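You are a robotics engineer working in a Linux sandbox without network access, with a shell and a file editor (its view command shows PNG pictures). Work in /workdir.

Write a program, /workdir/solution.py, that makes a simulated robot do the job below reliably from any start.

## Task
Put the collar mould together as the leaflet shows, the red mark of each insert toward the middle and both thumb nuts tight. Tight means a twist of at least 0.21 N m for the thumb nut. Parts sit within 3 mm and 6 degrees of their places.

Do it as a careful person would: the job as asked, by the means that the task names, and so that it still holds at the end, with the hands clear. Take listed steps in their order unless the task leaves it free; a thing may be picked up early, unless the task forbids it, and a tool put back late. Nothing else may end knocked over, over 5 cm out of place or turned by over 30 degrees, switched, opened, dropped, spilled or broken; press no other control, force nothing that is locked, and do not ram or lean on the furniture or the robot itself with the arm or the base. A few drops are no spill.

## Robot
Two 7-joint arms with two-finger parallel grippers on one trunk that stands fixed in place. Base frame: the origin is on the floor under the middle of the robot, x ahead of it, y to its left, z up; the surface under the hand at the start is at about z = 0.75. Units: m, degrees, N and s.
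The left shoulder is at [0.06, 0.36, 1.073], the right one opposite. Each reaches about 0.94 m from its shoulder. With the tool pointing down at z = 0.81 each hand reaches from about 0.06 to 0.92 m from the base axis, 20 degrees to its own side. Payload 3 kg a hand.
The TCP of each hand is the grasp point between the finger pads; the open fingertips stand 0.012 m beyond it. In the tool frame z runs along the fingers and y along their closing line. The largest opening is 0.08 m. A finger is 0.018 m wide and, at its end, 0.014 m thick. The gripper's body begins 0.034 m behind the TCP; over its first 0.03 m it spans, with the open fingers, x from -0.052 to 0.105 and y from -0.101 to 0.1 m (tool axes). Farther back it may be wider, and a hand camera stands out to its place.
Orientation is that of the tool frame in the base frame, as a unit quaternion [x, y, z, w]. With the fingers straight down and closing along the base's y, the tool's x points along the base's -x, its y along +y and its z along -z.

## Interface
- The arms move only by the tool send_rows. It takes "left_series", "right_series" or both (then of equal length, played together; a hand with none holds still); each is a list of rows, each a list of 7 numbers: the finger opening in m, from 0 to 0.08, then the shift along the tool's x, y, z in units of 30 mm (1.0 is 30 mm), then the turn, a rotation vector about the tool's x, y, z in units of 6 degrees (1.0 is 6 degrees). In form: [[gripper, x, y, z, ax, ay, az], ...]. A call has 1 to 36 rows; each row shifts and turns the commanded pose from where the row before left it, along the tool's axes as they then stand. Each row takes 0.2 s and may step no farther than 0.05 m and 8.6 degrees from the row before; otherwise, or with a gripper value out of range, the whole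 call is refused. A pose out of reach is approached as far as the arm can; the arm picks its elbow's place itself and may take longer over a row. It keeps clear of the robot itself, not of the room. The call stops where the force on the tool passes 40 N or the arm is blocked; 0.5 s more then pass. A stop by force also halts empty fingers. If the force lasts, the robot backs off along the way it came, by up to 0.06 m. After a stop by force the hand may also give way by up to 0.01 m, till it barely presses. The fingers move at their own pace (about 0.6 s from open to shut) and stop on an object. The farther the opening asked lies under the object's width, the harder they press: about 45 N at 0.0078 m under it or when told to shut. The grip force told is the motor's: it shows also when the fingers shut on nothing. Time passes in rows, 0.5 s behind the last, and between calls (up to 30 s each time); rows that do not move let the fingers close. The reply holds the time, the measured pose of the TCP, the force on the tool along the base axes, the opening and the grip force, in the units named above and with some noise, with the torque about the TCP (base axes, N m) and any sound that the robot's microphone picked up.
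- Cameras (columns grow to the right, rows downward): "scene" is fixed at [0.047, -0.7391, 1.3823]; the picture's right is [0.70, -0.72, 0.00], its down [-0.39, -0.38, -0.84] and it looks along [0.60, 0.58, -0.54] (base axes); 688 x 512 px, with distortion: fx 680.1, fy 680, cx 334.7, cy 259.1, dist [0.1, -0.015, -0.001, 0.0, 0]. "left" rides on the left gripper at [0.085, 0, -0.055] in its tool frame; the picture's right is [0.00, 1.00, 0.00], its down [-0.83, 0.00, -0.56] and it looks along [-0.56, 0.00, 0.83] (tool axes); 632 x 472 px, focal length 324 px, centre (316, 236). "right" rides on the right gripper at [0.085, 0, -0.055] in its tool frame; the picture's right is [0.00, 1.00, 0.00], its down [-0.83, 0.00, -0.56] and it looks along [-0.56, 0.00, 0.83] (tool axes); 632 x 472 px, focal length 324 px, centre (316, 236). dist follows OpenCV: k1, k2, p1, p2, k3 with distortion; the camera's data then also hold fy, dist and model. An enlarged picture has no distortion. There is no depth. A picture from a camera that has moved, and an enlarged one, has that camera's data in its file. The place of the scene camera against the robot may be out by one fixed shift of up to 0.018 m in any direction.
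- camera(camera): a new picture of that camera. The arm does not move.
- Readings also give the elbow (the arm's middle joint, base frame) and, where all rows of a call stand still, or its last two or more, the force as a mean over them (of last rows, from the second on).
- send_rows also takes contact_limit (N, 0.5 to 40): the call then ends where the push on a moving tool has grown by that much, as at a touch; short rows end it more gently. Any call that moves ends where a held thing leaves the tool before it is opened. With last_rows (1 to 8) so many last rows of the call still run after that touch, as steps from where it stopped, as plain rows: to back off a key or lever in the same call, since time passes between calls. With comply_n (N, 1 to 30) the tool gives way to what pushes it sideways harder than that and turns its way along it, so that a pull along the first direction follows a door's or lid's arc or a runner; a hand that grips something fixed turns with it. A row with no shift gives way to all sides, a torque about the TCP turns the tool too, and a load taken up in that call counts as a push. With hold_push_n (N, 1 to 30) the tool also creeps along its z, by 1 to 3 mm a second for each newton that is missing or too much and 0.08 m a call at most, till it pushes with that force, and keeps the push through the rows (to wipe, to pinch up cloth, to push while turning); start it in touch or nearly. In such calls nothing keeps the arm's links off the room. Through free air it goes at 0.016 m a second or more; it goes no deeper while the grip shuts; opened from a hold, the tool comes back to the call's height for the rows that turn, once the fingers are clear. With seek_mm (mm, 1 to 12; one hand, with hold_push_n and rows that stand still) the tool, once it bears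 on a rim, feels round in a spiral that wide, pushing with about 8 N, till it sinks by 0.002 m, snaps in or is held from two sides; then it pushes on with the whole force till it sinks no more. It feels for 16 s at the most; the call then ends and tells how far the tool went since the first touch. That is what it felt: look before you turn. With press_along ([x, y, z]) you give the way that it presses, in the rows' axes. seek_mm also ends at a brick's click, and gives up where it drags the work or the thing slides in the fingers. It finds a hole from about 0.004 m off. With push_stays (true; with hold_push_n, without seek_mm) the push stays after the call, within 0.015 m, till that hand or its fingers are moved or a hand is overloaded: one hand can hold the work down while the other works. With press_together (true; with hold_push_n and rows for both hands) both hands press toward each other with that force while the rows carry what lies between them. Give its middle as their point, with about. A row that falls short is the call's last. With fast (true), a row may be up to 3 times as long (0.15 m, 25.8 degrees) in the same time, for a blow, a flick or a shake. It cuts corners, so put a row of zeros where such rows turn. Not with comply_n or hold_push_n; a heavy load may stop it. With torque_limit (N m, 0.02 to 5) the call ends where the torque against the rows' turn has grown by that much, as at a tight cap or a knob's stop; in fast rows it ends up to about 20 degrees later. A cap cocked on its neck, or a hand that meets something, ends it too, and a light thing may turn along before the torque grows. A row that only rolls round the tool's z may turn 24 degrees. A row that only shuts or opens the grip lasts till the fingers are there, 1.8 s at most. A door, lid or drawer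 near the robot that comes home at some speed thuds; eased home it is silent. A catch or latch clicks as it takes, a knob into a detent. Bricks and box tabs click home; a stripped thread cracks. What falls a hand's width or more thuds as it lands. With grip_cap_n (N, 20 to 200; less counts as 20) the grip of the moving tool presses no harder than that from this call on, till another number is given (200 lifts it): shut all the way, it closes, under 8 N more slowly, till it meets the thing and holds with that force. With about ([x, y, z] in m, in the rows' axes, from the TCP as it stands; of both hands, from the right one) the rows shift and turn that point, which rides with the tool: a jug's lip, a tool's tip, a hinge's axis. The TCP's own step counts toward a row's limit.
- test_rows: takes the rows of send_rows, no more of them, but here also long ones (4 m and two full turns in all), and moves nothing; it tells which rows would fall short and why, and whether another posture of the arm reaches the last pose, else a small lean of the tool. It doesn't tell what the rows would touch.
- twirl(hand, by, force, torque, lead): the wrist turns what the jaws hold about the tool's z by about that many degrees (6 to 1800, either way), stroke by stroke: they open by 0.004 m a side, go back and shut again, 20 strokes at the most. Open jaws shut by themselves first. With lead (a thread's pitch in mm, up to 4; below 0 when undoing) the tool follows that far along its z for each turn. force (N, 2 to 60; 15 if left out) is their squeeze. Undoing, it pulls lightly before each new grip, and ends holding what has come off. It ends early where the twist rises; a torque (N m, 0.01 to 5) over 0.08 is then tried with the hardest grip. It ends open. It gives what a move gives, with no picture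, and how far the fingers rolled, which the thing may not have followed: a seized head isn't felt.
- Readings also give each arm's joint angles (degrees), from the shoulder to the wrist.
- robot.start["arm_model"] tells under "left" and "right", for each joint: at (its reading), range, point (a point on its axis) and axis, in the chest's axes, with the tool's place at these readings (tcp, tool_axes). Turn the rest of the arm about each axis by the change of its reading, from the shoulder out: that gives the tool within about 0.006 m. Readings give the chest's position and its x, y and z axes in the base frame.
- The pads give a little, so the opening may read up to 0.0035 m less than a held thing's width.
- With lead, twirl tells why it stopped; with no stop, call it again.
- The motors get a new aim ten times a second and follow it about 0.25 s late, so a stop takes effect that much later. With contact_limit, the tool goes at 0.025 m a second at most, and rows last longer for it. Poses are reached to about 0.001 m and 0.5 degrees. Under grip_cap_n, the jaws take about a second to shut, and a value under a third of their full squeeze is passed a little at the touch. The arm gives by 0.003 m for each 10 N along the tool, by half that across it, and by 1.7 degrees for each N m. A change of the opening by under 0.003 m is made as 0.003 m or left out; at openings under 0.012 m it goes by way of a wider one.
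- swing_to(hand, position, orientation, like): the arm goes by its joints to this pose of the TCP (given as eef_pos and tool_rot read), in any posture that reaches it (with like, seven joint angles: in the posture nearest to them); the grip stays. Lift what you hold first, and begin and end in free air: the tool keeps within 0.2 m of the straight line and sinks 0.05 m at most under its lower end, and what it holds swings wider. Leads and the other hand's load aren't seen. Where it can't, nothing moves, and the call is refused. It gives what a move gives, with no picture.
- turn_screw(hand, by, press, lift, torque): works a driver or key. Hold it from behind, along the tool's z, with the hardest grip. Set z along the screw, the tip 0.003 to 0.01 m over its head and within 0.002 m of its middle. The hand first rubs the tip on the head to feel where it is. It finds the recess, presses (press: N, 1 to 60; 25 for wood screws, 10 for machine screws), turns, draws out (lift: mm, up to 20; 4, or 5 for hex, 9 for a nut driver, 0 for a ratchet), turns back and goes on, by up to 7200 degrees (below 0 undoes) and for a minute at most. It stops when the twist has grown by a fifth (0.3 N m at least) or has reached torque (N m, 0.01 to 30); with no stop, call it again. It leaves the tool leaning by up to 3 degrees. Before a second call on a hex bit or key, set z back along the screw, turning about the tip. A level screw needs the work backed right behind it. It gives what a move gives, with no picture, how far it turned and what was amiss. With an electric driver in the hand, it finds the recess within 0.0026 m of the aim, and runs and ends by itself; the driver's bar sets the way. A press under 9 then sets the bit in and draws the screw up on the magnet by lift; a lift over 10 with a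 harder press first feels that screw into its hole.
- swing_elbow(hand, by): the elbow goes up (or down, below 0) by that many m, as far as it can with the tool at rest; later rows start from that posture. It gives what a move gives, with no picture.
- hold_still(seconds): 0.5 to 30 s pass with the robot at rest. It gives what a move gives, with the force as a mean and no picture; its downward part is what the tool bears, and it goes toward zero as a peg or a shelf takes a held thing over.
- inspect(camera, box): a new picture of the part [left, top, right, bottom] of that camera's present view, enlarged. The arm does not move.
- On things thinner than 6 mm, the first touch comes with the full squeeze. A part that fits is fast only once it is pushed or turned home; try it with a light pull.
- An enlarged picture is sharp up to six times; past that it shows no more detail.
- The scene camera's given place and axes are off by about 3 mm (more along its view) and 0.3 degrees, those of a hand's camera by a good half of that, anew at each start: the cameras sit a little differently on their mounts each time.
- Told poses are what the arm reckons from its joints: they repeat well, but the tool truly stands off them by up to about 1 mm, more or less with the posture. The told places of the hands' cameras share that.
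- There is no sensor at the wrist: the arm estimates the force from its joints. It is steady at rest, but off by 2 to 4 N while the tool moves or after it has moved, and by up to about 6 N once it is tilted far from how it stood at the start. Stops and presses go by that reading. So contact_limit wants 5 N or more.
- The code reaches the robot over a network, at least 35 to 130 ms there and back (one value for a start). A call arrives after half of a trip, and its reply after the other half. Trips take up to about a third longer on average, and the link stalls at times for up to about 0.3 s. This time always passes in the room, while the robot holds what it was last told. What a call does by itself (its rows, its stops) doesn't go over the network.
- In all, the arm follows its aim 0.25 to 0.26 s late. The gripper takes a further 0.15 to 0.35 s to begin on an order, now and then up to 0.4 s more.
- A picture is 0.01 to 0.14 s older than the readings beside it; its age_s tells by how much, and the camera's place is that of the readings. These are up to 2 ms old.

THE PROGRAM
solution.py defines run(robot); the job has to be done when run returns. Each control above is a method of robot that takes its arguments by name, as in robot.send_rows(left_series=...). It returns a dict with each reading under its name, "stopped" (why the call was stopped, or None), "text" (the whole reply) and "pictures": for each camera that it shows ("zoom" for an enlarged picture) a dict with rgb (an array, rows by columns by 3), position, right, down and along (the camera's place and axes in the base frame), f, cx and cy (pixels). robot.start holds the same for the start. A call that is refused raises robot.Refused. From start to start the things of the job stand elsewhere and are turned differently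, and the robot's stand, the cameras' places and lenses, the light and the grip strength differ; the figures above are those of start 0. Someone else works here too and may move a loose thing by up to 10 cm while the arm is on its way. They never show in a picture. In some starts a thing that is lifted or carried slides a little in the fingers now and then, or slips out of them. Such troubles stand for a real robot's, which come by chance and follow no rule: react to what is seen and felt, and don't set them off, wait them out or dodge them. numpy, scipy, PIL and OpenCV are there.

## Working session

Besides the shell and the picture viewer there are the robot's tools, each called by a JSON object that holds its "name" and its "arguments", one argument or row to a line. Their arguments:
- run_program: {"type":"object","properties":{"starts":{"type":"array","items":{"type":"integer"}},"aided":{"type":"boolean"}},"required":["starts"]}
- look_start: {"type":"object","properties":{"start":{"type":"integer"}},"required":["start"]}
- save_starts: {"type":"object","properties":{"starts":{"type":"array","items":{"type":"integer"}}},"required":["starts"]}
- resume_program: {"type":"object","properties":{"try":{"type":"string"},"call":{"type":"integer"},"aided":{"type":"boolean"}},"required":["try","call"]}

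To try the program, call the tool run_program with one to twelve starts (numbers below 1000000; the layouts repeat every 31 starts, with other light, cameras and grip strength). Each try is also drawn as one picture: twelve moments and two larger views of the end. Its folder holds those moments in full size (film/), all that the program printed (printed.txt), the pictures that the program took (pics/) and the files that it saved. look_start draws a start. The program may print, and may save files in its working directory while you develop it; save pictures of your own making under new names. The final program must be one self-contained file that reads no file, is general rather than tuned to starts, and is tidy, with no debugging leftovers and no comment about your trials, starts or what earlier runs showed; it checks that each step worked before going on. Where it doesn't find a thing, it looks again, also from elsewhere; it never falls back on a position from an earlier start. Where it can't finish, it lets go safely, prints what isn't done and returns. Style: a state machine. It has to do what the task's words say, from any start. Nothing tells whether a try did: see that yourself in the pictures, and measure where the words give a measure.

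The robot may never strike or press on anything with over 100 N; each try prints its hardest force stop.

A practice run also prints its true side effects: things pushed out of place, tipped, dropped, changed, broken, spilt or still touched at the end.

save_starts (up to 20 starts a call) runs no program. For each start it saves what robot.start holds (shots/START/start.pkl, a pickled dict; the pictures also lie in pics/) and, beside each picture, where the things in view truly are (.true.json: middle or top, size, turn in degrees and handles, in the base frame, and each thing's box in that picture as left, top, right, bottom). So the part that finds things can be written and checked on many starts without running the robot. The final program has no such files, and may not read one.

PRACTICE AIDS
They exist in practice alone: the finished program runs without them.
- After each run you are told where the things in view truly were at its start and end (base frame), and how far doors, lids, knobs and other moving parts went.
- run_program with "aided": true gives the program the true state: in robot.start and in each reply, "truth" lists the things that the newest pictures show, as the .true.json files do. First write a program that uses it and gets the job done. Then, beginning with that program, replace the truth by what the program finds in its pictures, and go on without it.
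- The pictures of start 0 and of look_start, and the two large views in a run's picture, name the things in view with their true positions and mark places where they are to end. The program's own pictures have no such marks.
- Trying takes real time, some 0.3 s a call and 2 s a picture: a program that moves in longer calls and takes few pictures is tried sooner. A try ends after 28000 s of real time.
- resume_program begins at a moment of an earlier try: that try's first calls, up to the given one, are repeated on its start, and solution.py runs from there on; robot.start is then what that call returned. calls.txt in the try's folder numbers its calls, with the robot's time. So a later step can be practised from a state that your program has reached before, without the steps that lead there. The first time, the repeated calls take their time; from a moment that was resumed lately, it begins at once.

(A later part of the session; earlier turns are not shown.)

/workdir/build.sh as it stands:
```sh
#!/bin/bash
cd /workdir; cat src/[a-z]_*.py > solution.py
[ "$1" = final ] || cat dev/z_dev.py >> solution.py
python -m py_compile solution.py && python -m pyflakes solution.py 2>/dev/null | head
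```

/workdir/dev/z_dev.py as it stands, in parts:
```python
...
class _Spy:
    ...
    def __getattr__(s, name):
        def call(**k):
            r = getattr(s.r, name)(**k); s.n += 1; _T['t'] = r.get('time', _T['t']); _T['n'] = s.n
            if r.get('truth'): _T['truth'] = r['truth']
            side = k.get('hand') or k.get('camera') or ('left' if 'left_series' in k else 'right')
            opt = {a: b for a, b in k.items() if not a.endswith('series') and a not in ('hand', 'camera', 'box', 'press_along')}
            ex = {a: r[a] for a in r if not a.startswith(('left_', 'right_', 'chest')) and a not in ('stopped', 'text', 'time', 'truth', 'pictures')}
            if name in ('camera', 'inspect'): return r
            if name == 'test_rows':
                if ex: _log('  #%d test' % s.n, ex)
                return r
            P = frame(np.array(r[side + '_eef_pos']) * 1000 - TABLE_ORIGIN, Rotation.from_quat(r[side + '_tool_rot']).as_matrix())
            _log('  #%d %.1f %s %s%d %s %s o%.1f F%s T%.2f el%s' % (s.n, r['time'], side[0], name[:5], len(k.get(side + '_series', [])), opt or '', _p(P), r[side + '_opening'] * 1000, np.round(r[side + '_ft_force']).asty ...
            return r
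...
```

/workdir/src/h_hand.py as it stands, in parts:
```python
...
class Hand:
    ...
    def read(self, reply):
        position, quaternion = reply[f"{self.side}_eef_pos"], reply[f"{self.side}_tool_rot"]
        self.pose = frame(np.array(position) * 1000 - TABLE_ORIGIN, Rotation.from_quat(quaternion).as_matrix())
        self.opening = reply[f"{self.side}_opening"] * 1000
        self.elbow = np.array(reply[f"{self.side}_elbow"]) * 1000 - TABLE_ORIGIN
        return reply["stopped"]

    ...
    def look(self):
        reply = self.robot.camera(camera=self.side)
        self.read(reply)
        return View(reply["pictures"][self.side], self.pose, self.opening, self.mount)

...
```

{"name": "run_program", "arguments": {
  "starts": [0,3,8,1]
}}

```text
start 0: the program ran to its end; ended at 1 s after 2 calls; force stops 0; side effects: none; picture: runs/014_start0/film.png
truly, at the start (base frame, m): mould base middle [0.618, -0.022, 0.785], turned -171.0 degrees; cavity insert middle [0.708, 0.147, 0.763], turned -9.0 degrees; core pin middle [0.574, -0.211, 0.774], turned -67.0 degrees; guide pin middle [0.652, -0.431, 0.77], turned 163.0 degrees; cavity insert middle [0.631, 0.192, 0.763], turned 97.0 degrees; core pin middle [0.59, -0.246, 0.774], turned -67.0 degrees; guide pin middle [0.73, -0.332, 0.77], turned 75.0 degrees; cover plate middle [0.522, 0.239, 0.756], turned -98.0 degrees; sprue bush middle [0.617, -0.54, 0.761], turned -39.0 degrees; thumb nut middle [0.493, -0.287, 0.759], turned 87.0 degrees; thumb nut middle [0.603, -0.449, 0.759], turned -137.0 degrees; pin block middle [0.607, -0.288, 0.758], turned -67.0 degrees; leaflet middle [0.865, -0.107, 0.883], turned -91.0 degrees
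truly, at the end (base frame, m): mould base middle [0.618, -0.022, 0.785], turned -171.0 degrees; cavity insert middle [0.708, 0.147, 0.763], turned -9.0 degrees; core pin middle [0.574, -0.211, 0.774], turned -67.0 degrees; guide pin middle [0.652, -0.431, 0.77], turned 163.0 degrees; cavity insert middle [0.631, 0.192, 0.763], turned 97.0 degrees; core pin middle [0.59, -0.246, 0.774], turned -67.0 degrees; guide pin middle [0.73, -0.332, 0.77], turned 75.0 degrees; cover plate middle [0.522, 0.239, 0.756], turned -98.0 degrees; sprue bush middle [0.617, -0.54, 0.761], turned -39.0 degrees; thumb nut middle [0.493, -0.287, 0.759], turned 87.0 degrees; thumb nut middle [0.603, -0.449, 0.759], turned -137.0 degrees; pin block middle [0.607, -0.288, 0.758], turned -67.0 degrees
Traceback (most recent call last):
  File "solution.py", line 1516, in run
    try: _run(_Spy(robot))
         ~~~~^^^^^^^^^^^^^
  File "solution.py", line 1454, in run
    Job(robot).run()
    ~~~~~~~~~~~~~~^^
  File "solution.py", line 1110, in run
    state = state()
  File "solution.py", line 1504, in g
    r = f(self)
  File "solution.py", line 1180, in survey
    views[side].append(hand.look())
                       ~~~~~~~~~^^
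  File "solution.py", line 1073, in look
    self.read(reply)
    ~~~~~~~~~^^^^^^^
  File "solution.py", line 976, in read
    position, quaternion = reply[f"{self.side}_eef_pos"], reply[f"{self.side}_tool_rot"]
                           ~~~~~^^^^^^^^^^^^^^^^^^^^^^^^
KeyError: 'left_eef_pos'

t=1

start 3: the program ran to its end; ended at 1 s after 2 calls; force stops 0; side effects: none; picture: runs/014_start3/film.png
truly, at the start (base frame, m): mould base middle [0.672, -0.081, 0.785], turned -90.0 degrees; cavity insert middle [0.561, -0.081, 0.763], turned -19.0 degrees; core pin middle [0.685, -0.272, 0.774], turned -90.0 degrees; guide pin middle [0.741, -0.415, 0.77], turned 92.0 degrees; cavity insert middle [0.697, 0.126, 0.763], turned -121.0 degrees; core pin middle [0.685, -0.311, 0.774], turned -90.0 degrees; guide pin middle [0.827, -0.366, 0.77], turned 14.0 degrees; cover plate middle [0.773, 0.293, 0.756], turned 26.0 degrees; sprue bush middle [0.763, -0.181, 0.761], turned 80.0 degrees; thumb nut middle [0.604, -0.24, 0.759], turned -23.0 degrees; thumb nut middle [0.537, -0.378, 0.759], turned -35.0 degrees; pin block middle [0.685, -0.356, 0.758], turned -90.0 degrees
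truly, at the end (base frame, m): mould base middle [0.672, -0.081, 0.785], turned -90.0 degrees; cavity insert middle [0.561, -0.081, 0.763], turned -19.0 degrees; core pin middle [0.685, -0.272, 0.774], turned -90.0 degrees; guide pin middle [0.741, -0.415, 0.77], turned 92.0 degrees; cavity insert middle [0.697, 0.126, 0.763], turned -121.0 degrees; core pin middle [0.685, -0.311, 0.774], turned -90.0 degrees; guide pin middle [0.827, -0.366, 0.77], turned 14.0 degrees; cover plate middle [0.773, 0.293, 0.756], turned 26.0 degrees; sprue bush middle [0.763, -0.181, 0.761], turned 80.0 degrees; thumb nut middle [0.604, -0.24, 0.759], turned -23.0 degrees; thumb nut middle [0.537, -0.378, 0.759], turned -35.0 degrees; pin block middle [0.685, -0.356, 0.758], turned -90.0 degrees
Traceback (most recent call last):
  File "solution.py", line 1516, in run
    try: _run(_Spy(robot))
         ~~~~^^^^^^^^^^^^^
  File "solution.py", line 1454, in run
    Job(robot).run()
    ~~~~~~~~~~~~~~^^
  File "solution.py", line 1110, in run
    state = state()
  File "solution.py", line 1504, in g
    r = f(self)
  File "solution.py", line 1180, in survey
    views[side].append(hand.look())
                       ~~~~~~~~~^^
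  File "solution.py", line 1073, in look
    self.read(reply)
    ~~~~~~~~~^^^^^^^
  File "solution.py", line 976, in read
    position, quaternion = reply[f"{self.side}_eef_pos"], reply[f"{self.side}_tool_rot"]
                           ~~~~~^^^^^^^^^^^^^^^^^^^^^^^^
KeyError: 'left_eef_pos'

t=1

start 8: the program ran to its end; ended at 2 s after 2 calls; force stops 0; side effects: none; picture: runs/014_start8/film.png
truly, at the start (base frame, m): mould base middle [0.745, -0.02, 0.785], turned -163.0 degrees; cavity insert middle [0.752, 0.147, 0.763], turned 174.0 degrees; core pin middle [0.818, -0.245, 0.774], turned -84.0 degrees; guide pin middle [0.647, -0.31, 0.77], turned -71.0 degrees; cavity insert middle [0.821, 0.366, 0.763], turned -131.0 degrees; core pin middle [0.822, -0.284, 0.774], turned -84.0 degrees; guide pin middle [0.746, -0.321, 0.77], turned 62.0 degrees; cover plate middle [0.654, 0.236, 0.756], turned -94.0 degrees; sprue bush middle [0.807, -0.171, 0.761], turned 30.0 degrees; thumb nut middle [0.754, -0.174, 0.759], turned 23.0 degrees; thumb nut middle [0.68, -0.232, 0.759], turned -18.0 degrees; pin block middle [0.826, -0.329, 0.758], turned -84.0 degrees
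truly, at the end (base frame, m): mould base middle [0.745, -0.02, 0.785], turned -163.0 degrees; cavity insert middle [0.752, 0.147, 0.763], turned 174.0 degrees; core pin middle [0.818, -0.245, 0.774], turned -84.0 degrees; guide pin middle [0.647, -0.31, 0.77], turned -71.0 degrees; cavity insert middle [0.821, 0.366, 0.763], turned -131.0 degrees; core pin middle [0.822, -0.284, 0.774], turned -84.0 degrees; guide pin middle [0.746, -0.321, 0.77], turned 62.0 degrees; cover plate middle [0.654, 0.236, 0.756], turned -94.0 degrees; sprue bush middle [0.807, -0.171, 0.761], turned 30.0 degrees; thumb nut middle [0.754, -0.174, 0.759], turned 23.0 degrees; thumb nut middle [0.68, -0.232, 0.759], turned -18.0 degrees; pin block middle [0.826, -0.329, 0.758], turned -84.0 degrees
Traceback (most recent call last):
  File "solution.py", line 1516, in run
    try: _run(_Spy(robot))
         ~~~~^^^^^^^^^^^^^
  File "solution.py", line 1454, in run
    Job(robot).run()
    ~~~~~~~~~~~~~~^^
  File "solution.py", line 1110, in run
    state = state()
  File "solution.py", line 1504, in g
    r = f(self)
  File "solution.py", line 1180, in survey
    views[side].append(hand.look())
                       ~~~~~~~~~^^
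  File "solution.py", line 1073, in look
    self.read(reply)
    ~~~~~~~~~^^^^^^^
  File "solution.py", line 976, in read
    position, quaternion = reply[f"{self.side}_eef_pos"], reply[f"{self.side}_tool_rot"]
                           ~~~~~^^^^^^^^^^^^^^^^^^^^^^^^
KeyError: 'left_eef_pos'

t=2

start 1: the program ran to its end; ended at 1 s after 2 calls; force stops 0; side effects: none; picture: runs/014_start1/film.png
truly, at the start (base frame, m): mould base middle [0.757, -0.129, 0.785], turned -24.0 degrees; cavity insert middle [0.893, 0.178, 0.763], turned 28.0 degrees; core pin middle [0.725, -0.272, 0.774], turned -88.0 degrees; guide pin middle [0.666, -0.25, 0.77], turned 82.0 degrees; cavity insert middle [0.914, 0.303, 0.763], turned 92.0 degrees; core pin middle [0.726, -0.311, 0.774], turned -88.0 degrees; guide pin middle [0.86, -0.286, 0.77], turned 148.0 degrees; cover plate middle [0.7, 0.228, 0.756], turned -111.0 degrees; sprue bush middle [0.812, -0.27, 0.761], turned 1.0 degrees; thumb nut middle [0.651, -0.325, 0.759], turned 162.0 degrees; thumb nut middle [0.856, -0.391, 0.759], turned 17.0 degrees; pin block middle [0.727, -0.356, 0.758], turned -88.0 degrees
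truly, at the end (base frame, m): mould base middle [0.757, -0.129, 0.785], turned -24.0 degrees; cavity insert middle [0.893, 0.178, 0.763], turned 28.0 degrees; core pin middle [0.725, -0.272, 0.774], turned -88.0 degrees; guide pin middle [0.666, -0.25, 0.77], turned 82.0 degrees; cavity insert middle [0.914, 0.303, 0.763], turned 92.0 degrees; core pin middle [0.726, -0.311, 0.774], turned -88.0 degrees; guide pin middle [0.86, -0.286, 0.77], turned 148.0 degrees; cover plate middle [0.7, 0.228, 0.756], turned -111.0 degrees; sprue bush middle [0.812, -0.27, 0.761], turned 1.0 degrees; thumb nut middle [0.651, -0.325, 0.759], turned 162.0 degrees; thumb nut middle [0.856, -0.391, 0.759], turned 17.0 degrees; pin block middle [0.727, -0.356, 0.758], turned -88.0 degrees
Traceback (most recent call last):
  File "solution.py", line 1516, in run
    try: _run(_Spy(robot))
         ~~~~^^^^^^^^^^^^^
  File "solution.py", line 1454, in run
    Job(robot).run()
    ~~~~~~~~~~~~~~^^
  File "solution.py", line 1110, in run
    state = state()
  File "solution.py", line 1504, in g
    r = f(self)
  File "solution.py", line 1180, in survey
    views[side].append(hand.look())
                       ~~~~~~~~~^^
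  File "solution.py", line 1073, in look
    self.read(reply)
    ~~~~~~~~~^^^^^^^
  File "solution.py", line 976, in read
    position, quaternion = reply[f"{self.side}_eef_pos"], reply[f"{self.side}_tool_rot"]
                           ~~~~~^^^^^^^^^^^^^^^^^^^^^^^^
KeyError: 'left_eef_pos'

t=1
```

```bash
cd /workdir; python - <<'E'
s=open('src/h_hand.py').read()
s=s.replace('''        reply = self.robot.camera(camera=self.side)
        self.read(reply)
''','''        self.read(self.robot.hold_still(seconds=0.5))
        reply = self.robot.camera(camera=self.side)
''')
open('src/h_hand.py','w').write(s)
s=open('dev/z_dev.py').read()
s=s.replace("or ('left' if 'left_series' in k else 'right')","or ('left' if 'left_series' in k else 'right' if 'right_series' in k else s.side); s.side = side")
open('dev/z_dev.py','w').write(s)
E
./build.sh
```

```text
(no output)
```

{"name": "run_program", "arguments": {
  "starts": [8]
}}

```text
start 8: the program ran to its end; ended at 428 s after 281 calls; force stops 0; side effects: none; picture: runs/015_start8/film.png
truly, at the start (base frame, m): mould base middle [0.745, -0.02, 0.785], turned -163.0 degrees; cavity insert middle [0.752, 0.147, 0.763], turned 174.0 degrees; core pin middle [0.818, -0.245, 0.774], turned -84.0 degrees; guide pin middle [0.647, -0.31, 0.77], turned -71.0 degrees; cavity insert middle [0.821, 0.366, 0.763], turned -131.0 degrees; core pin middle [0.822, -0.284, 0.774], turned -84.0 degrees; guide pin middle [0.746, -0.321, 0.77], turned 62.0 degrees; cover plate middle [0.654, 0.236, 0.756], turned -94.0 degrees; sprue bush middle [0.807, -0.171, 0.761], turned 30.0 degrees; thumb nut middle [0.754, -0.174, 0.759], turned 23.0 degrees; thumb nut middle [0.68, -0.232, 0.759], turned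 -18.0 degrees; pin block middle [0.826, -0.329, 0.758], turned -84.0 degrees
truly, at the end (base frame, m): mould base middle [0.718, -0.014, 0.785], turned -160.0 degrees; cavity insert middle [0.752, 0.147, 0.763], turned 174.0 degrees; core pin middle [0.818, -0.245, 0.774], turned -84.0 degrees; guide pin middle [0.647, -0.31, 0.77], turned -71.0 degrees; cavity insert middle [0.821, 0.366, 0.763], turned -131.0 degrees; core pin middle [0.822, -0.284, 0.774], turned -84.0 degrees; guide pin middle [0.746, -0.321, 0.77], turned 62.0 degrees; cover plate middle [0.654, 0.236, 0.756], turned -94.0 degrees; sprue bush middle [0.807, -0.171, 0.761], turned 30.0 degrees; thumb nut middle [0.754, -0.174, 0.759], turned 23.0 degrees; thumb nut middle [0.68, -0.232, 0.759], turned -18.0 degrees
slide: the right hand did not get through: stopped in row 14 (right hand): the held thing left the tool; the commanded pose is now the measured one
slide: the right hand did not get through: stopped in row 14 (right hand): the held thing left the tool; the commanded pose is now the measured one
slide: the right hand did not get through: stopped in row 14 (right hand): the held thing left the tool; the commanded pose is now the measured one
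slide: the right hand did not get through: stopped in row 14 (right hand): the held thing left the tool; the commanded pose is now the measured one
slide: the right hand did not get through: stopped in row 14 (right hand): the held thing left the tool; the commanded pose is now the measured one
slide: the right hand did not get through: stopped in row 13 (right hand): the held thing left the tool; the commanded pose is now the measured one
slide: the right hand did not get through: stopped in row 13 (right hand): the held thing left the tool; the commanded pose is now the measured one
slide: the right hand did not get through: stopped in row 14 (right hand): the held thing left the tool; the commanded pose is now the measured one
slide: the right hand did not get through: stopped in row 14 (right hand): the held thing left the tool; the commanded pose is now the measured one
slide: the right hand did not get through: stopped in row 15 (right hand): the held thing left the tool; the commanded pose is now the measured one
slide: the right hand did not get through: stopped in row 15 (right hand): the held thing left the tool; the commanded pose is now the measured one
not done: cavity insert, cavity insert, core pin, core pin, guide pin, guide pin, cover plate, sprue bush, thumb nut, thumb nut, tightening a nut, tightening a nut
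t=428
```

```bash
cd /workdir && ls && wc -l src/* dev/* && cat build.sh && cat src/a_head.py src/b_shape.py src/c_models.py
```

```text
__pycache__
build.sh
dev
pics
runs
shots
solution.py
src
start0
      72 src/a_head.py
     112 src/b_shape.py
     152 src/c_models.py
     191 src/d_view.py
     147 src/e_search.py
      81 src/f_room.py
     204 src/g_plan.py
     123 src/h_hand.py
     372 src/j_job.py
      87 dev/dv.py
      10 dev/e1.py
      23 dev/e2.py
      28 dev/e3.py
      29 dev/e4.py
      59 dev/e5.py
      24 dev/e6.py
      23 dev/e7.py
      14 dev/g1.py
      19 dev/geo.py
      49 dev/lib0.py
      56 dev/lib1.py
      16 dev/mont.py
      16 dev/o1.txt
      15 dev/o2.txt
      26 dev/plot.py
      11 dev/sheet.py
    9793 dev/sheet_left0.png
    9159 dev/sheet_left1.png
    7720 dev/sheet_left2.png
    7141 dev/sheet_left3.png
    8711 dev/sheet_right0.png
    8083 dev/sheet_right1.png
    8069 dev/sheet_right2.png
    7527 dev/sheet_right3.png
    9093 dev/sheet_scene0.png
    8439 dev/sheet_scene1.png
    9124 dev/sheet_scene2.png
    7434 dev/sheet_scene3.png
     142 dev/sv.pkl
      27 dev/t1.py
       8 dev/t10.py
      16 dev/t11.py
       8 dev/t12.py
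      38 dev/t13.py
      11 dev/t14.py
      13 dev/t15.py
       9 dev/t2.py
      25 dev/t3.py
       6 dev/t4.py
      10 dev/t5.py
      40 dev/t6.py
      36 dev/t7.py
      10 dev/t8.py
      17 dev/t9.py
       3 dev/table.pkl
      27 dev/top.py
       7 dev/truth.py
   18371 dev/v.png
     102 dev/v1.png
     135 dev/v2.png
      61 dev/v3.png
      64 dev/z_dev.py
  121438 total
#!/bin/bash
cd /workdir; cat src/[a-z]_*.py > solution.py
[ "$1" = final ] || cat dev/z_dev.py >> solution.py
python -m py_compile solution.py && python -m pyflakes solution.py 2>/dev/null | head
"""Puts the collar mould together with two arms, guided by the hand cameras.

Lengths are in millimetres and angles in degrees. The world frame is the robot's base
frame with z = 0 on the table. A pose is a 4 x 4 matrix.
"""
import itertools
from dataclasses import dataclass
from functools import lru_cache

import cv2
import numpy as np
from scipy.spatial import ConvexHull
from scipy.spatial.transform import Rotation

TABLE_ORIGIN = np.array([0.0, 0.0, 750.0])
UP = np.array([0.0, 0.0, 1.0])


# ---------------------------------------------------------------- poses

def turn(vector):
    """Rotation matrix of a rotation vector given in degrees."""
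    return Rotation.from_rotvec(np.radians(vector)).as_matrix()


def turn_vector(matrix):
    return np.degrees(Rotation.from_matrix(matrix).as_rotvec())


def frame(position, rotation=np.eye(3)):
    result = np.eye(4)
    result[:3, :3], result[:3, 3] = rotation, position
    return result


def at(x=0.0, y=0.0, z=0.0, yaw=0.0):
    c, s = np.cos(np.radians(yaw)), np.sin(np.radians(yaw))
    return np.array([[c, -s, 0, x], [s, c, 0, y], [0, 0, 1, z], [0, 0, 0, 1.0]])


def apply(pose, points):
    return np.asarray(points, float) @ pose[:3, :3].T + pose[:3, 3]


def inverse(pose):
    return frame(-pose[:3, :3].T @ pose[:3, 3], pose[:3, :3].T)


def yaw_of(pose):
    return np.degrees(np.arctan2(-pose[0, 1], pose[1, 1]))


def tilt_of(pose):
    return np.degrees(np.arccos(np.clip(pose[2, 2], -1, 1)))


def wrap(angle, period=360.0):
    return (angle + period / 2) % period - period / 2


def heading(angle):
    return np.array([np.cos(np.radians(angle)), np.sin(np.radians(angle)), 0.0])


def span(a, b):
    """Distance along the table between two points."""
    return float(np.hypot(a[0] - b[0], a[1] - b[1]))


def unit(vectors):
    return vectors / (np.linalg.norm(vectors, axis=-1, keepdims=True) + 1e-9)


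# ---------------------------------------------------------------- shapes

def ring(radius, x=0.0, sides=24):
    angles = np.arange(sides) * 2 * np.pi / sides
    return np.stack([x + radius * np.cos(angles), radius * np.sin(angles)], 1)


def hexagon(across_flats, x=0.0):
    return ring(across_flats / np.sqrt(3), x, 6)


def rectangle(length, width, corner=0.0):
    a, b = length / 2, width / 2
    if not corner:
        return np.array([(a, b), (-a, b), (-a, -b), (a, -b)])
    half = np.array([(a, b - corner), (a - corner, b), (corner - a, b), (-a, b - corner)])
    return np.vstack([half, -half])


def lifted(outline, z):
    return np.column_stack([outline, np.full(len(outline), float(z))])


class Shape:
    """What a camera sees of a thing: its edges, its round stems and the solids that hide edges."""

    def __init__(self):
        self.points = np.zeros((0, 3))
        self.tangents = np.zeros((0, 3))
        self.sunken = np.zeros(0, bool)
        self.stems = []
        self.solids = []

    def _edges(self, points, tangents, sunken=False):
        self.points = np.vstack([self.points, points])
        self.tangents = np.vstack([self.tangents, np.broadcast_to(tangents, points.shape)])
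        self.sunken = np.append(self.sunken, np.full(len(points), sunken))
        return self

    def line(self, a, b, step=2.0, sunken=False):
        a, b = np.array(a, float), np.array(b, float)
        count = max(1, int(round(np.linalg.norm(b - a) / step)))
        share = (np.arange(count)[:, None] + 0.5) / count
        return self._edges(a + share * (b - a), unit(b - a), sunken)

    def loop(self, outline, z, step=2.0, sunken=False):
        corners = lifted(outline, z)
        for a, b in zip(corners, np.roll(corners, -1, 0)):
            self.line(a, b, step, sunken)
        return self

    def circle(self, diameter, z, x=0.0, count=24, sunken=False):
        rim = ring(1.0, 0.0, count)
        points = lifted(rim * diameter / 2 + [x, 0], z)
        return self._edges(points, lifted(rim[:, ::-1] * [-1, 1], 0), sunken)

    def solid(self, corners):
        corners = np.array(corners, float)
        planes = np.unique(np.round(ConvexHull(corners).equations, 6), axis=0)
        self.solids.append((corners, planes))
        return self

    def prism(self, outline, bottom, top):
        return self.solid(np.vstack([lifted(outline, bottom), lifted(outline, top)]))

    def stem(self, diameter, bottom, top, x=0.0):
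        self.stems.append((np.array([x, 0, bottom], float), np.array([x, 0, top], float), diameter / 2))
        return self.prism(ring(diameter / 2, x, 16), bottom, top)

    def add(self, other, pose, edges=True):
        if edges:
            self.points = np.vstack([self.points, apply(pose, other.points)])
            self.tangents = np.vstack([self.tangents, other.tangents @ pose[:3, :3].T])
            self.sunken = np.append(self.sunken, other.sunken)
            self.stems += [(apply(pose, a), apply(pose, b), r) for a, b, r in other.stems]
        self.solids += [(apply(pose, corners), planes @ inverse(pose)) for corners, planes in other.solids]
        return self

    def hides(self, points, eye, grown):
        """Which points lie behind or within the solids, seen from the eye."""
        hidden = np.zeros(len(points), bool)
        for _, planes in self.solids:
            start = points @ planes[:, :3].T + planes[:, 3] - grown
            end = planes[:, :3] @ eye + planes[:, 3] - grown
            crossing = start / np.where(np.abs(start - end) < 1e-9, 1e-9, start - end)
            enters = np.where(start > 0, np.where(end > 0, 2.0, crossing), 0.0).max(1)
            leaves = np.where((start <= 0) & (end > 0), crossing, 1.0).min(1)
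            hidden |= enters < leaves
        return hidden

    def seen_from(self, eye):
        """Edge points and tangents that the eye, given in the shape's frame, can see."""
        points, tangents, sunken = [self.points], [self.tangents], [self.sunken]
        for a, b, radius in self.stems:
            axis = unit(b - a)
            toward = (eye - a) - axis * ((eye - a) @ axis)
            near = min(1.0, radius / (np.linalg.norm(toward) + 1e-9))
            count = max(3, int(np.linalg.norm(b - a) / 1.5))
            share = (np.arange(count)[:, None] + 0.5) / count
            for side in (-1, 1) if near < 1 else ():
                out = near * unit(toward) + side * np.sqrt(1 - near ** 2) * np.cross(axis, unit(toward))
                points.append(a + share * (b - a) + radius * out)
                tangents.append(np.tile(axis, (count, 1)))
                sunken.append(np.zeros(count, bool))
        points, tangents, sunken = np.vstack(points), np.vstack(tangents), np.concatenate(sunken)
        visible = sunken | ~self.hides(points, eye, -0.4)
        return points[visible], tangents[visible]

    def corners(self):
        return np.vstack([corners for corners, _ in self.solids])



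# ---------------------------------------------------------------- the parts

def fingers(opening):
    """Both fingers in the tool's frame, with the edges of their pads."""
    shape = Shape()
    for side in (-1, 1):
        def point(x, y, z):
            return x, side * (opening / 2 + y), z
        shape.line(point(9, 1, 9.5), point(9, 13, 9.5), 0.7)
        shape.line(point(9, 9.25, 8.5), point(9, 9.25, -4.5), 1).line(point(9, 14.1, 8.5), point(9, 14.1, -4.5), 1)
        shape.line(point(9, 1, -5.3), point(9, 8, -5.3), 1).line(point(-9, 1, -5.3), point(-9, 5, -5.3), 1)
        shape.line(point(-9, 0, 0), point(-9, 0, -5), 1)
        shape.solid([point(x, y, z) for x in (-9, 9) for y in (0, 14.1) for z in (-5.3, 9.5)])
        shape.solid([point(x, y, -5.3) for x in (-9, 9) for y in (7, 16)]
                    + [point(x, y, -40) for x in (-13, 13) for y in (18, 36)])
    return shape


POCKET, GUIDE_HOLE, STUD = 36.3, 74.2, 98.3
CORE_HOLES = (-84.5, -45.0)
LEAFLET_SLOPE = 55.5
PRINTED_BUSH = (102.0, 26.6)


def base_shape():
    outline = rectangle(240, 96, 5)
    shape = Shape().loop(outline, 30, 3).prism(outline, 0, 30)
    for side in (-1, 1):
        shape.loop(hexagon(45.6, side * POCKET), 30).circle(13, 30, side * GUIDE_HOLE)
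        shape.stem(18, 30, 42, side * STUD).stem(7.9, 42, 69, side * STUD).circle(18, 42, side * STUD, 16)
        shape.line((-9, side * 2.4, 42), (9, side * 2.4, 42), 1.2)
    return shape.loop(rectangle(19, 16), 42).prism(rectangle(19, 16), 30, 42)


def insert_shape():
    shape = Shape().loop(hexagon(43.4), 25.5, 1.5).loop(hexagon(43.8), 0.3, 1.5).loop(hexagon(30.6), 25.5, 1.5)
    for corner in hexagon(43.9):
        shape.line((*corner, 2), (*corner, 24))
    return shape.circle(9.5, 18.4, sunken=True).prism(hexagon(43.6), 0.2, 25.4)


def pin_shape(diameter, tip, bottom=0.0):
    """A pin with tapered ends; below the height bottom it is sunk in a hole."""
    shape = Shape().circle(tip, 41).circle(diameter, 38).circle(diameter, max(bottom, 3))
    if not bottom:
        shape.circle(tip, 0.3)
    return shape.stem(diameter, max(bottom, 3), 38)


def plate_shape():
    outline = rectangle(230, 55.6, 4)
    shape = Shape().loop(outline, 11.8, 3).circle(15.1, 11.8).prism(outline, 0, 11.6)
    for side in (-1, 1):
        shape.circle(10.9, 11.8, side * POCKET).circle(13.6, 11.8, side * GUIDE_HOLE).circle(10, 11.8, side * STUD)
    return shape


def bush_shape():
    shape = Shape().circle(23, 22.8, count=48).circle(24, 12, count=48).circle(10.9, 22.8).circle(13.8, 1.2)
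    return shape.stem(24, 12, 22.4).stem(13.8, 1, 12)


def nut_shape():
    shape = Shape().circle(30, 17.7, count=48).circle(30.4, 8.2, count=48).circle(8.4, 17.9, count=32, sunken=True)
    return shape.stem(30.5, 8.4, 17.3).prism(ring(8.5, sides=12), 0, 8.4)


def block_shape():
    shape = Shape().loop(rectangle(196, 52), 17, 3).prism(rectangle(196, 52), 0, 17)
    return shape.circle(13, 17)


def leaflet_shape():
    """The sloping sheet with its boldest print. Its foot runs along x, and it leans toward y."""
    sheet = Shape()
    sheet.add(Shape().loop(rectangle(172, 67, 3), 0, 5).loop(rectangle(164, 38), 0, 5), at(102, 47))
    sheet.add(Shape().circle(20, 0, -70.5, 12).circle(17, 0, 0, 12).circle(20, 0, 70.5, 12), at(102, 47))
    for a, b in (((-175, 52), (-175, 38)), ((-175, 38), (-48, 14)), ((-48, 14), (-31, 42))):
        sheet.line((*a, 0), (*b, 0), 4)
    shape = Shape().add(sheet, frame([0, 0, 0], turn([LEAFLET_SLOPE, 0, 0])))
    return shape.solid([(x, y, z) for x in (-213, 213) for y, z in ((0, 0), (195, 0), (195, 267), (183, 267))])


@dataclass(frozen=True, eq=False)
class Kind:
    name: str
    shape: Shape
    count: int
    tint: str
    period: float           # turn after which its outline repeats; 0 for a round thing
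    top: float              # height of the face by which it is recognised
    face: np.ndarray        # outline of that face
    doubt: float            # share of its edges that has to be found
    width: float = 0.0      # between the fingers
    hold: float = 0.0       # height of the grasp point above its foot


BASE = Kind("mould base", base_shape(), 1, "steel", 180, 30, rectangle(240, 96, 5), 0.35, 18, 44)
BLOCK = Kind("pin block", block_shape(), 1, "blue", 180, 17, rectangle(196, 52), 0.45)
LEAFLET = Kind("leaflet", leaflet_shape(), 1, "copper", 360, 38.7, ring(6), 0.42)
PLATE = Kind("cover plate", plate_shape(), 1, "steel", 180, 11.8, rectangle(230, 56), 0.5, 56, 15)
INSERT = Kind("cavity insert", insert_shape(), 2, "brass", 60, 25.5, hexagon(43), 0.35, 44, 28)
NUT = Kind("thumb nut", nut_shape(), 2, "brass", 0, 17.8, ring(14), 0.3, 30.5, 19)
BUSH = Kind("sprue bush", bush_shape(), 1, "copper", 0, 22.8, ring(11), 0.3, 24, 26)
GUIDE_PIN = Kind("guide pin", pin_shape(11.95, 8.6), 2, "black", 0, 38, ring(4), 0.2, 12, 37)
CORE_PIN = Kind("core pin", pin_shape(9.05, 5.7), 2, "steel", 0, 38, ring(4), 0.16, 9, 40)
KINDS = (BASE, BLOCK, LEAFLET, PLATE, INSERT, NUT, BUSH, GUIDE_PIN, CORE_PIN)


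@dataclass(eq=False)
class Thing:
    kind: Kind
    pose: np.ndarray
    shape: Shape

    @property
    def place(self):
        return self.pose[:3, 3]


@dataclass(eq=False)
class Seat:
    """A part's place in the mould."""
    kind: Kind
    offset: np.ndarray      # in the base's frame
    entry: float            # height of the part's foot at which it meets the mould
    host: object = None     # the seat of the part that has the hole for it
    filled: bool = False


def leaflet_steps():
    inserts = [Seat(INSERT, at(side * POCKET, 0, 16, 90 + side * 90), 30) for side in (-1, 1)]
    plate = Seat(PLATE, at(0, 0, 42), 70)
    return (inserts + [Seat(CORE_PIN, insert.offset, 35, insert) for insert in inserts]
            + [Seat(GUIDE_PIN, at(side * GUIDE_HOLE, 0, 16), 30) for side in (-1, 1)]
            + [plate, Seat(BUSH, at(0, 0, 42), 54, plate)]
            + [Seat(NUT, at(side * STUD, 0, 63), 70) for side in (-1, 1)])


def of_kind(things, kind):
    return [thing for thing in things if thing.kind is kind]


def among(shape, pose, others):
    """A shape at this pose, with the things around it that may hide its edges."""
    result = Shape().add(shape, np.eye(4))
    for other in others:
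        if span(other.place, pose[:3, 3]) < 260:
            result.add(other.shape, inverse(pose) @ other.pose, edges=False)
    return result
```

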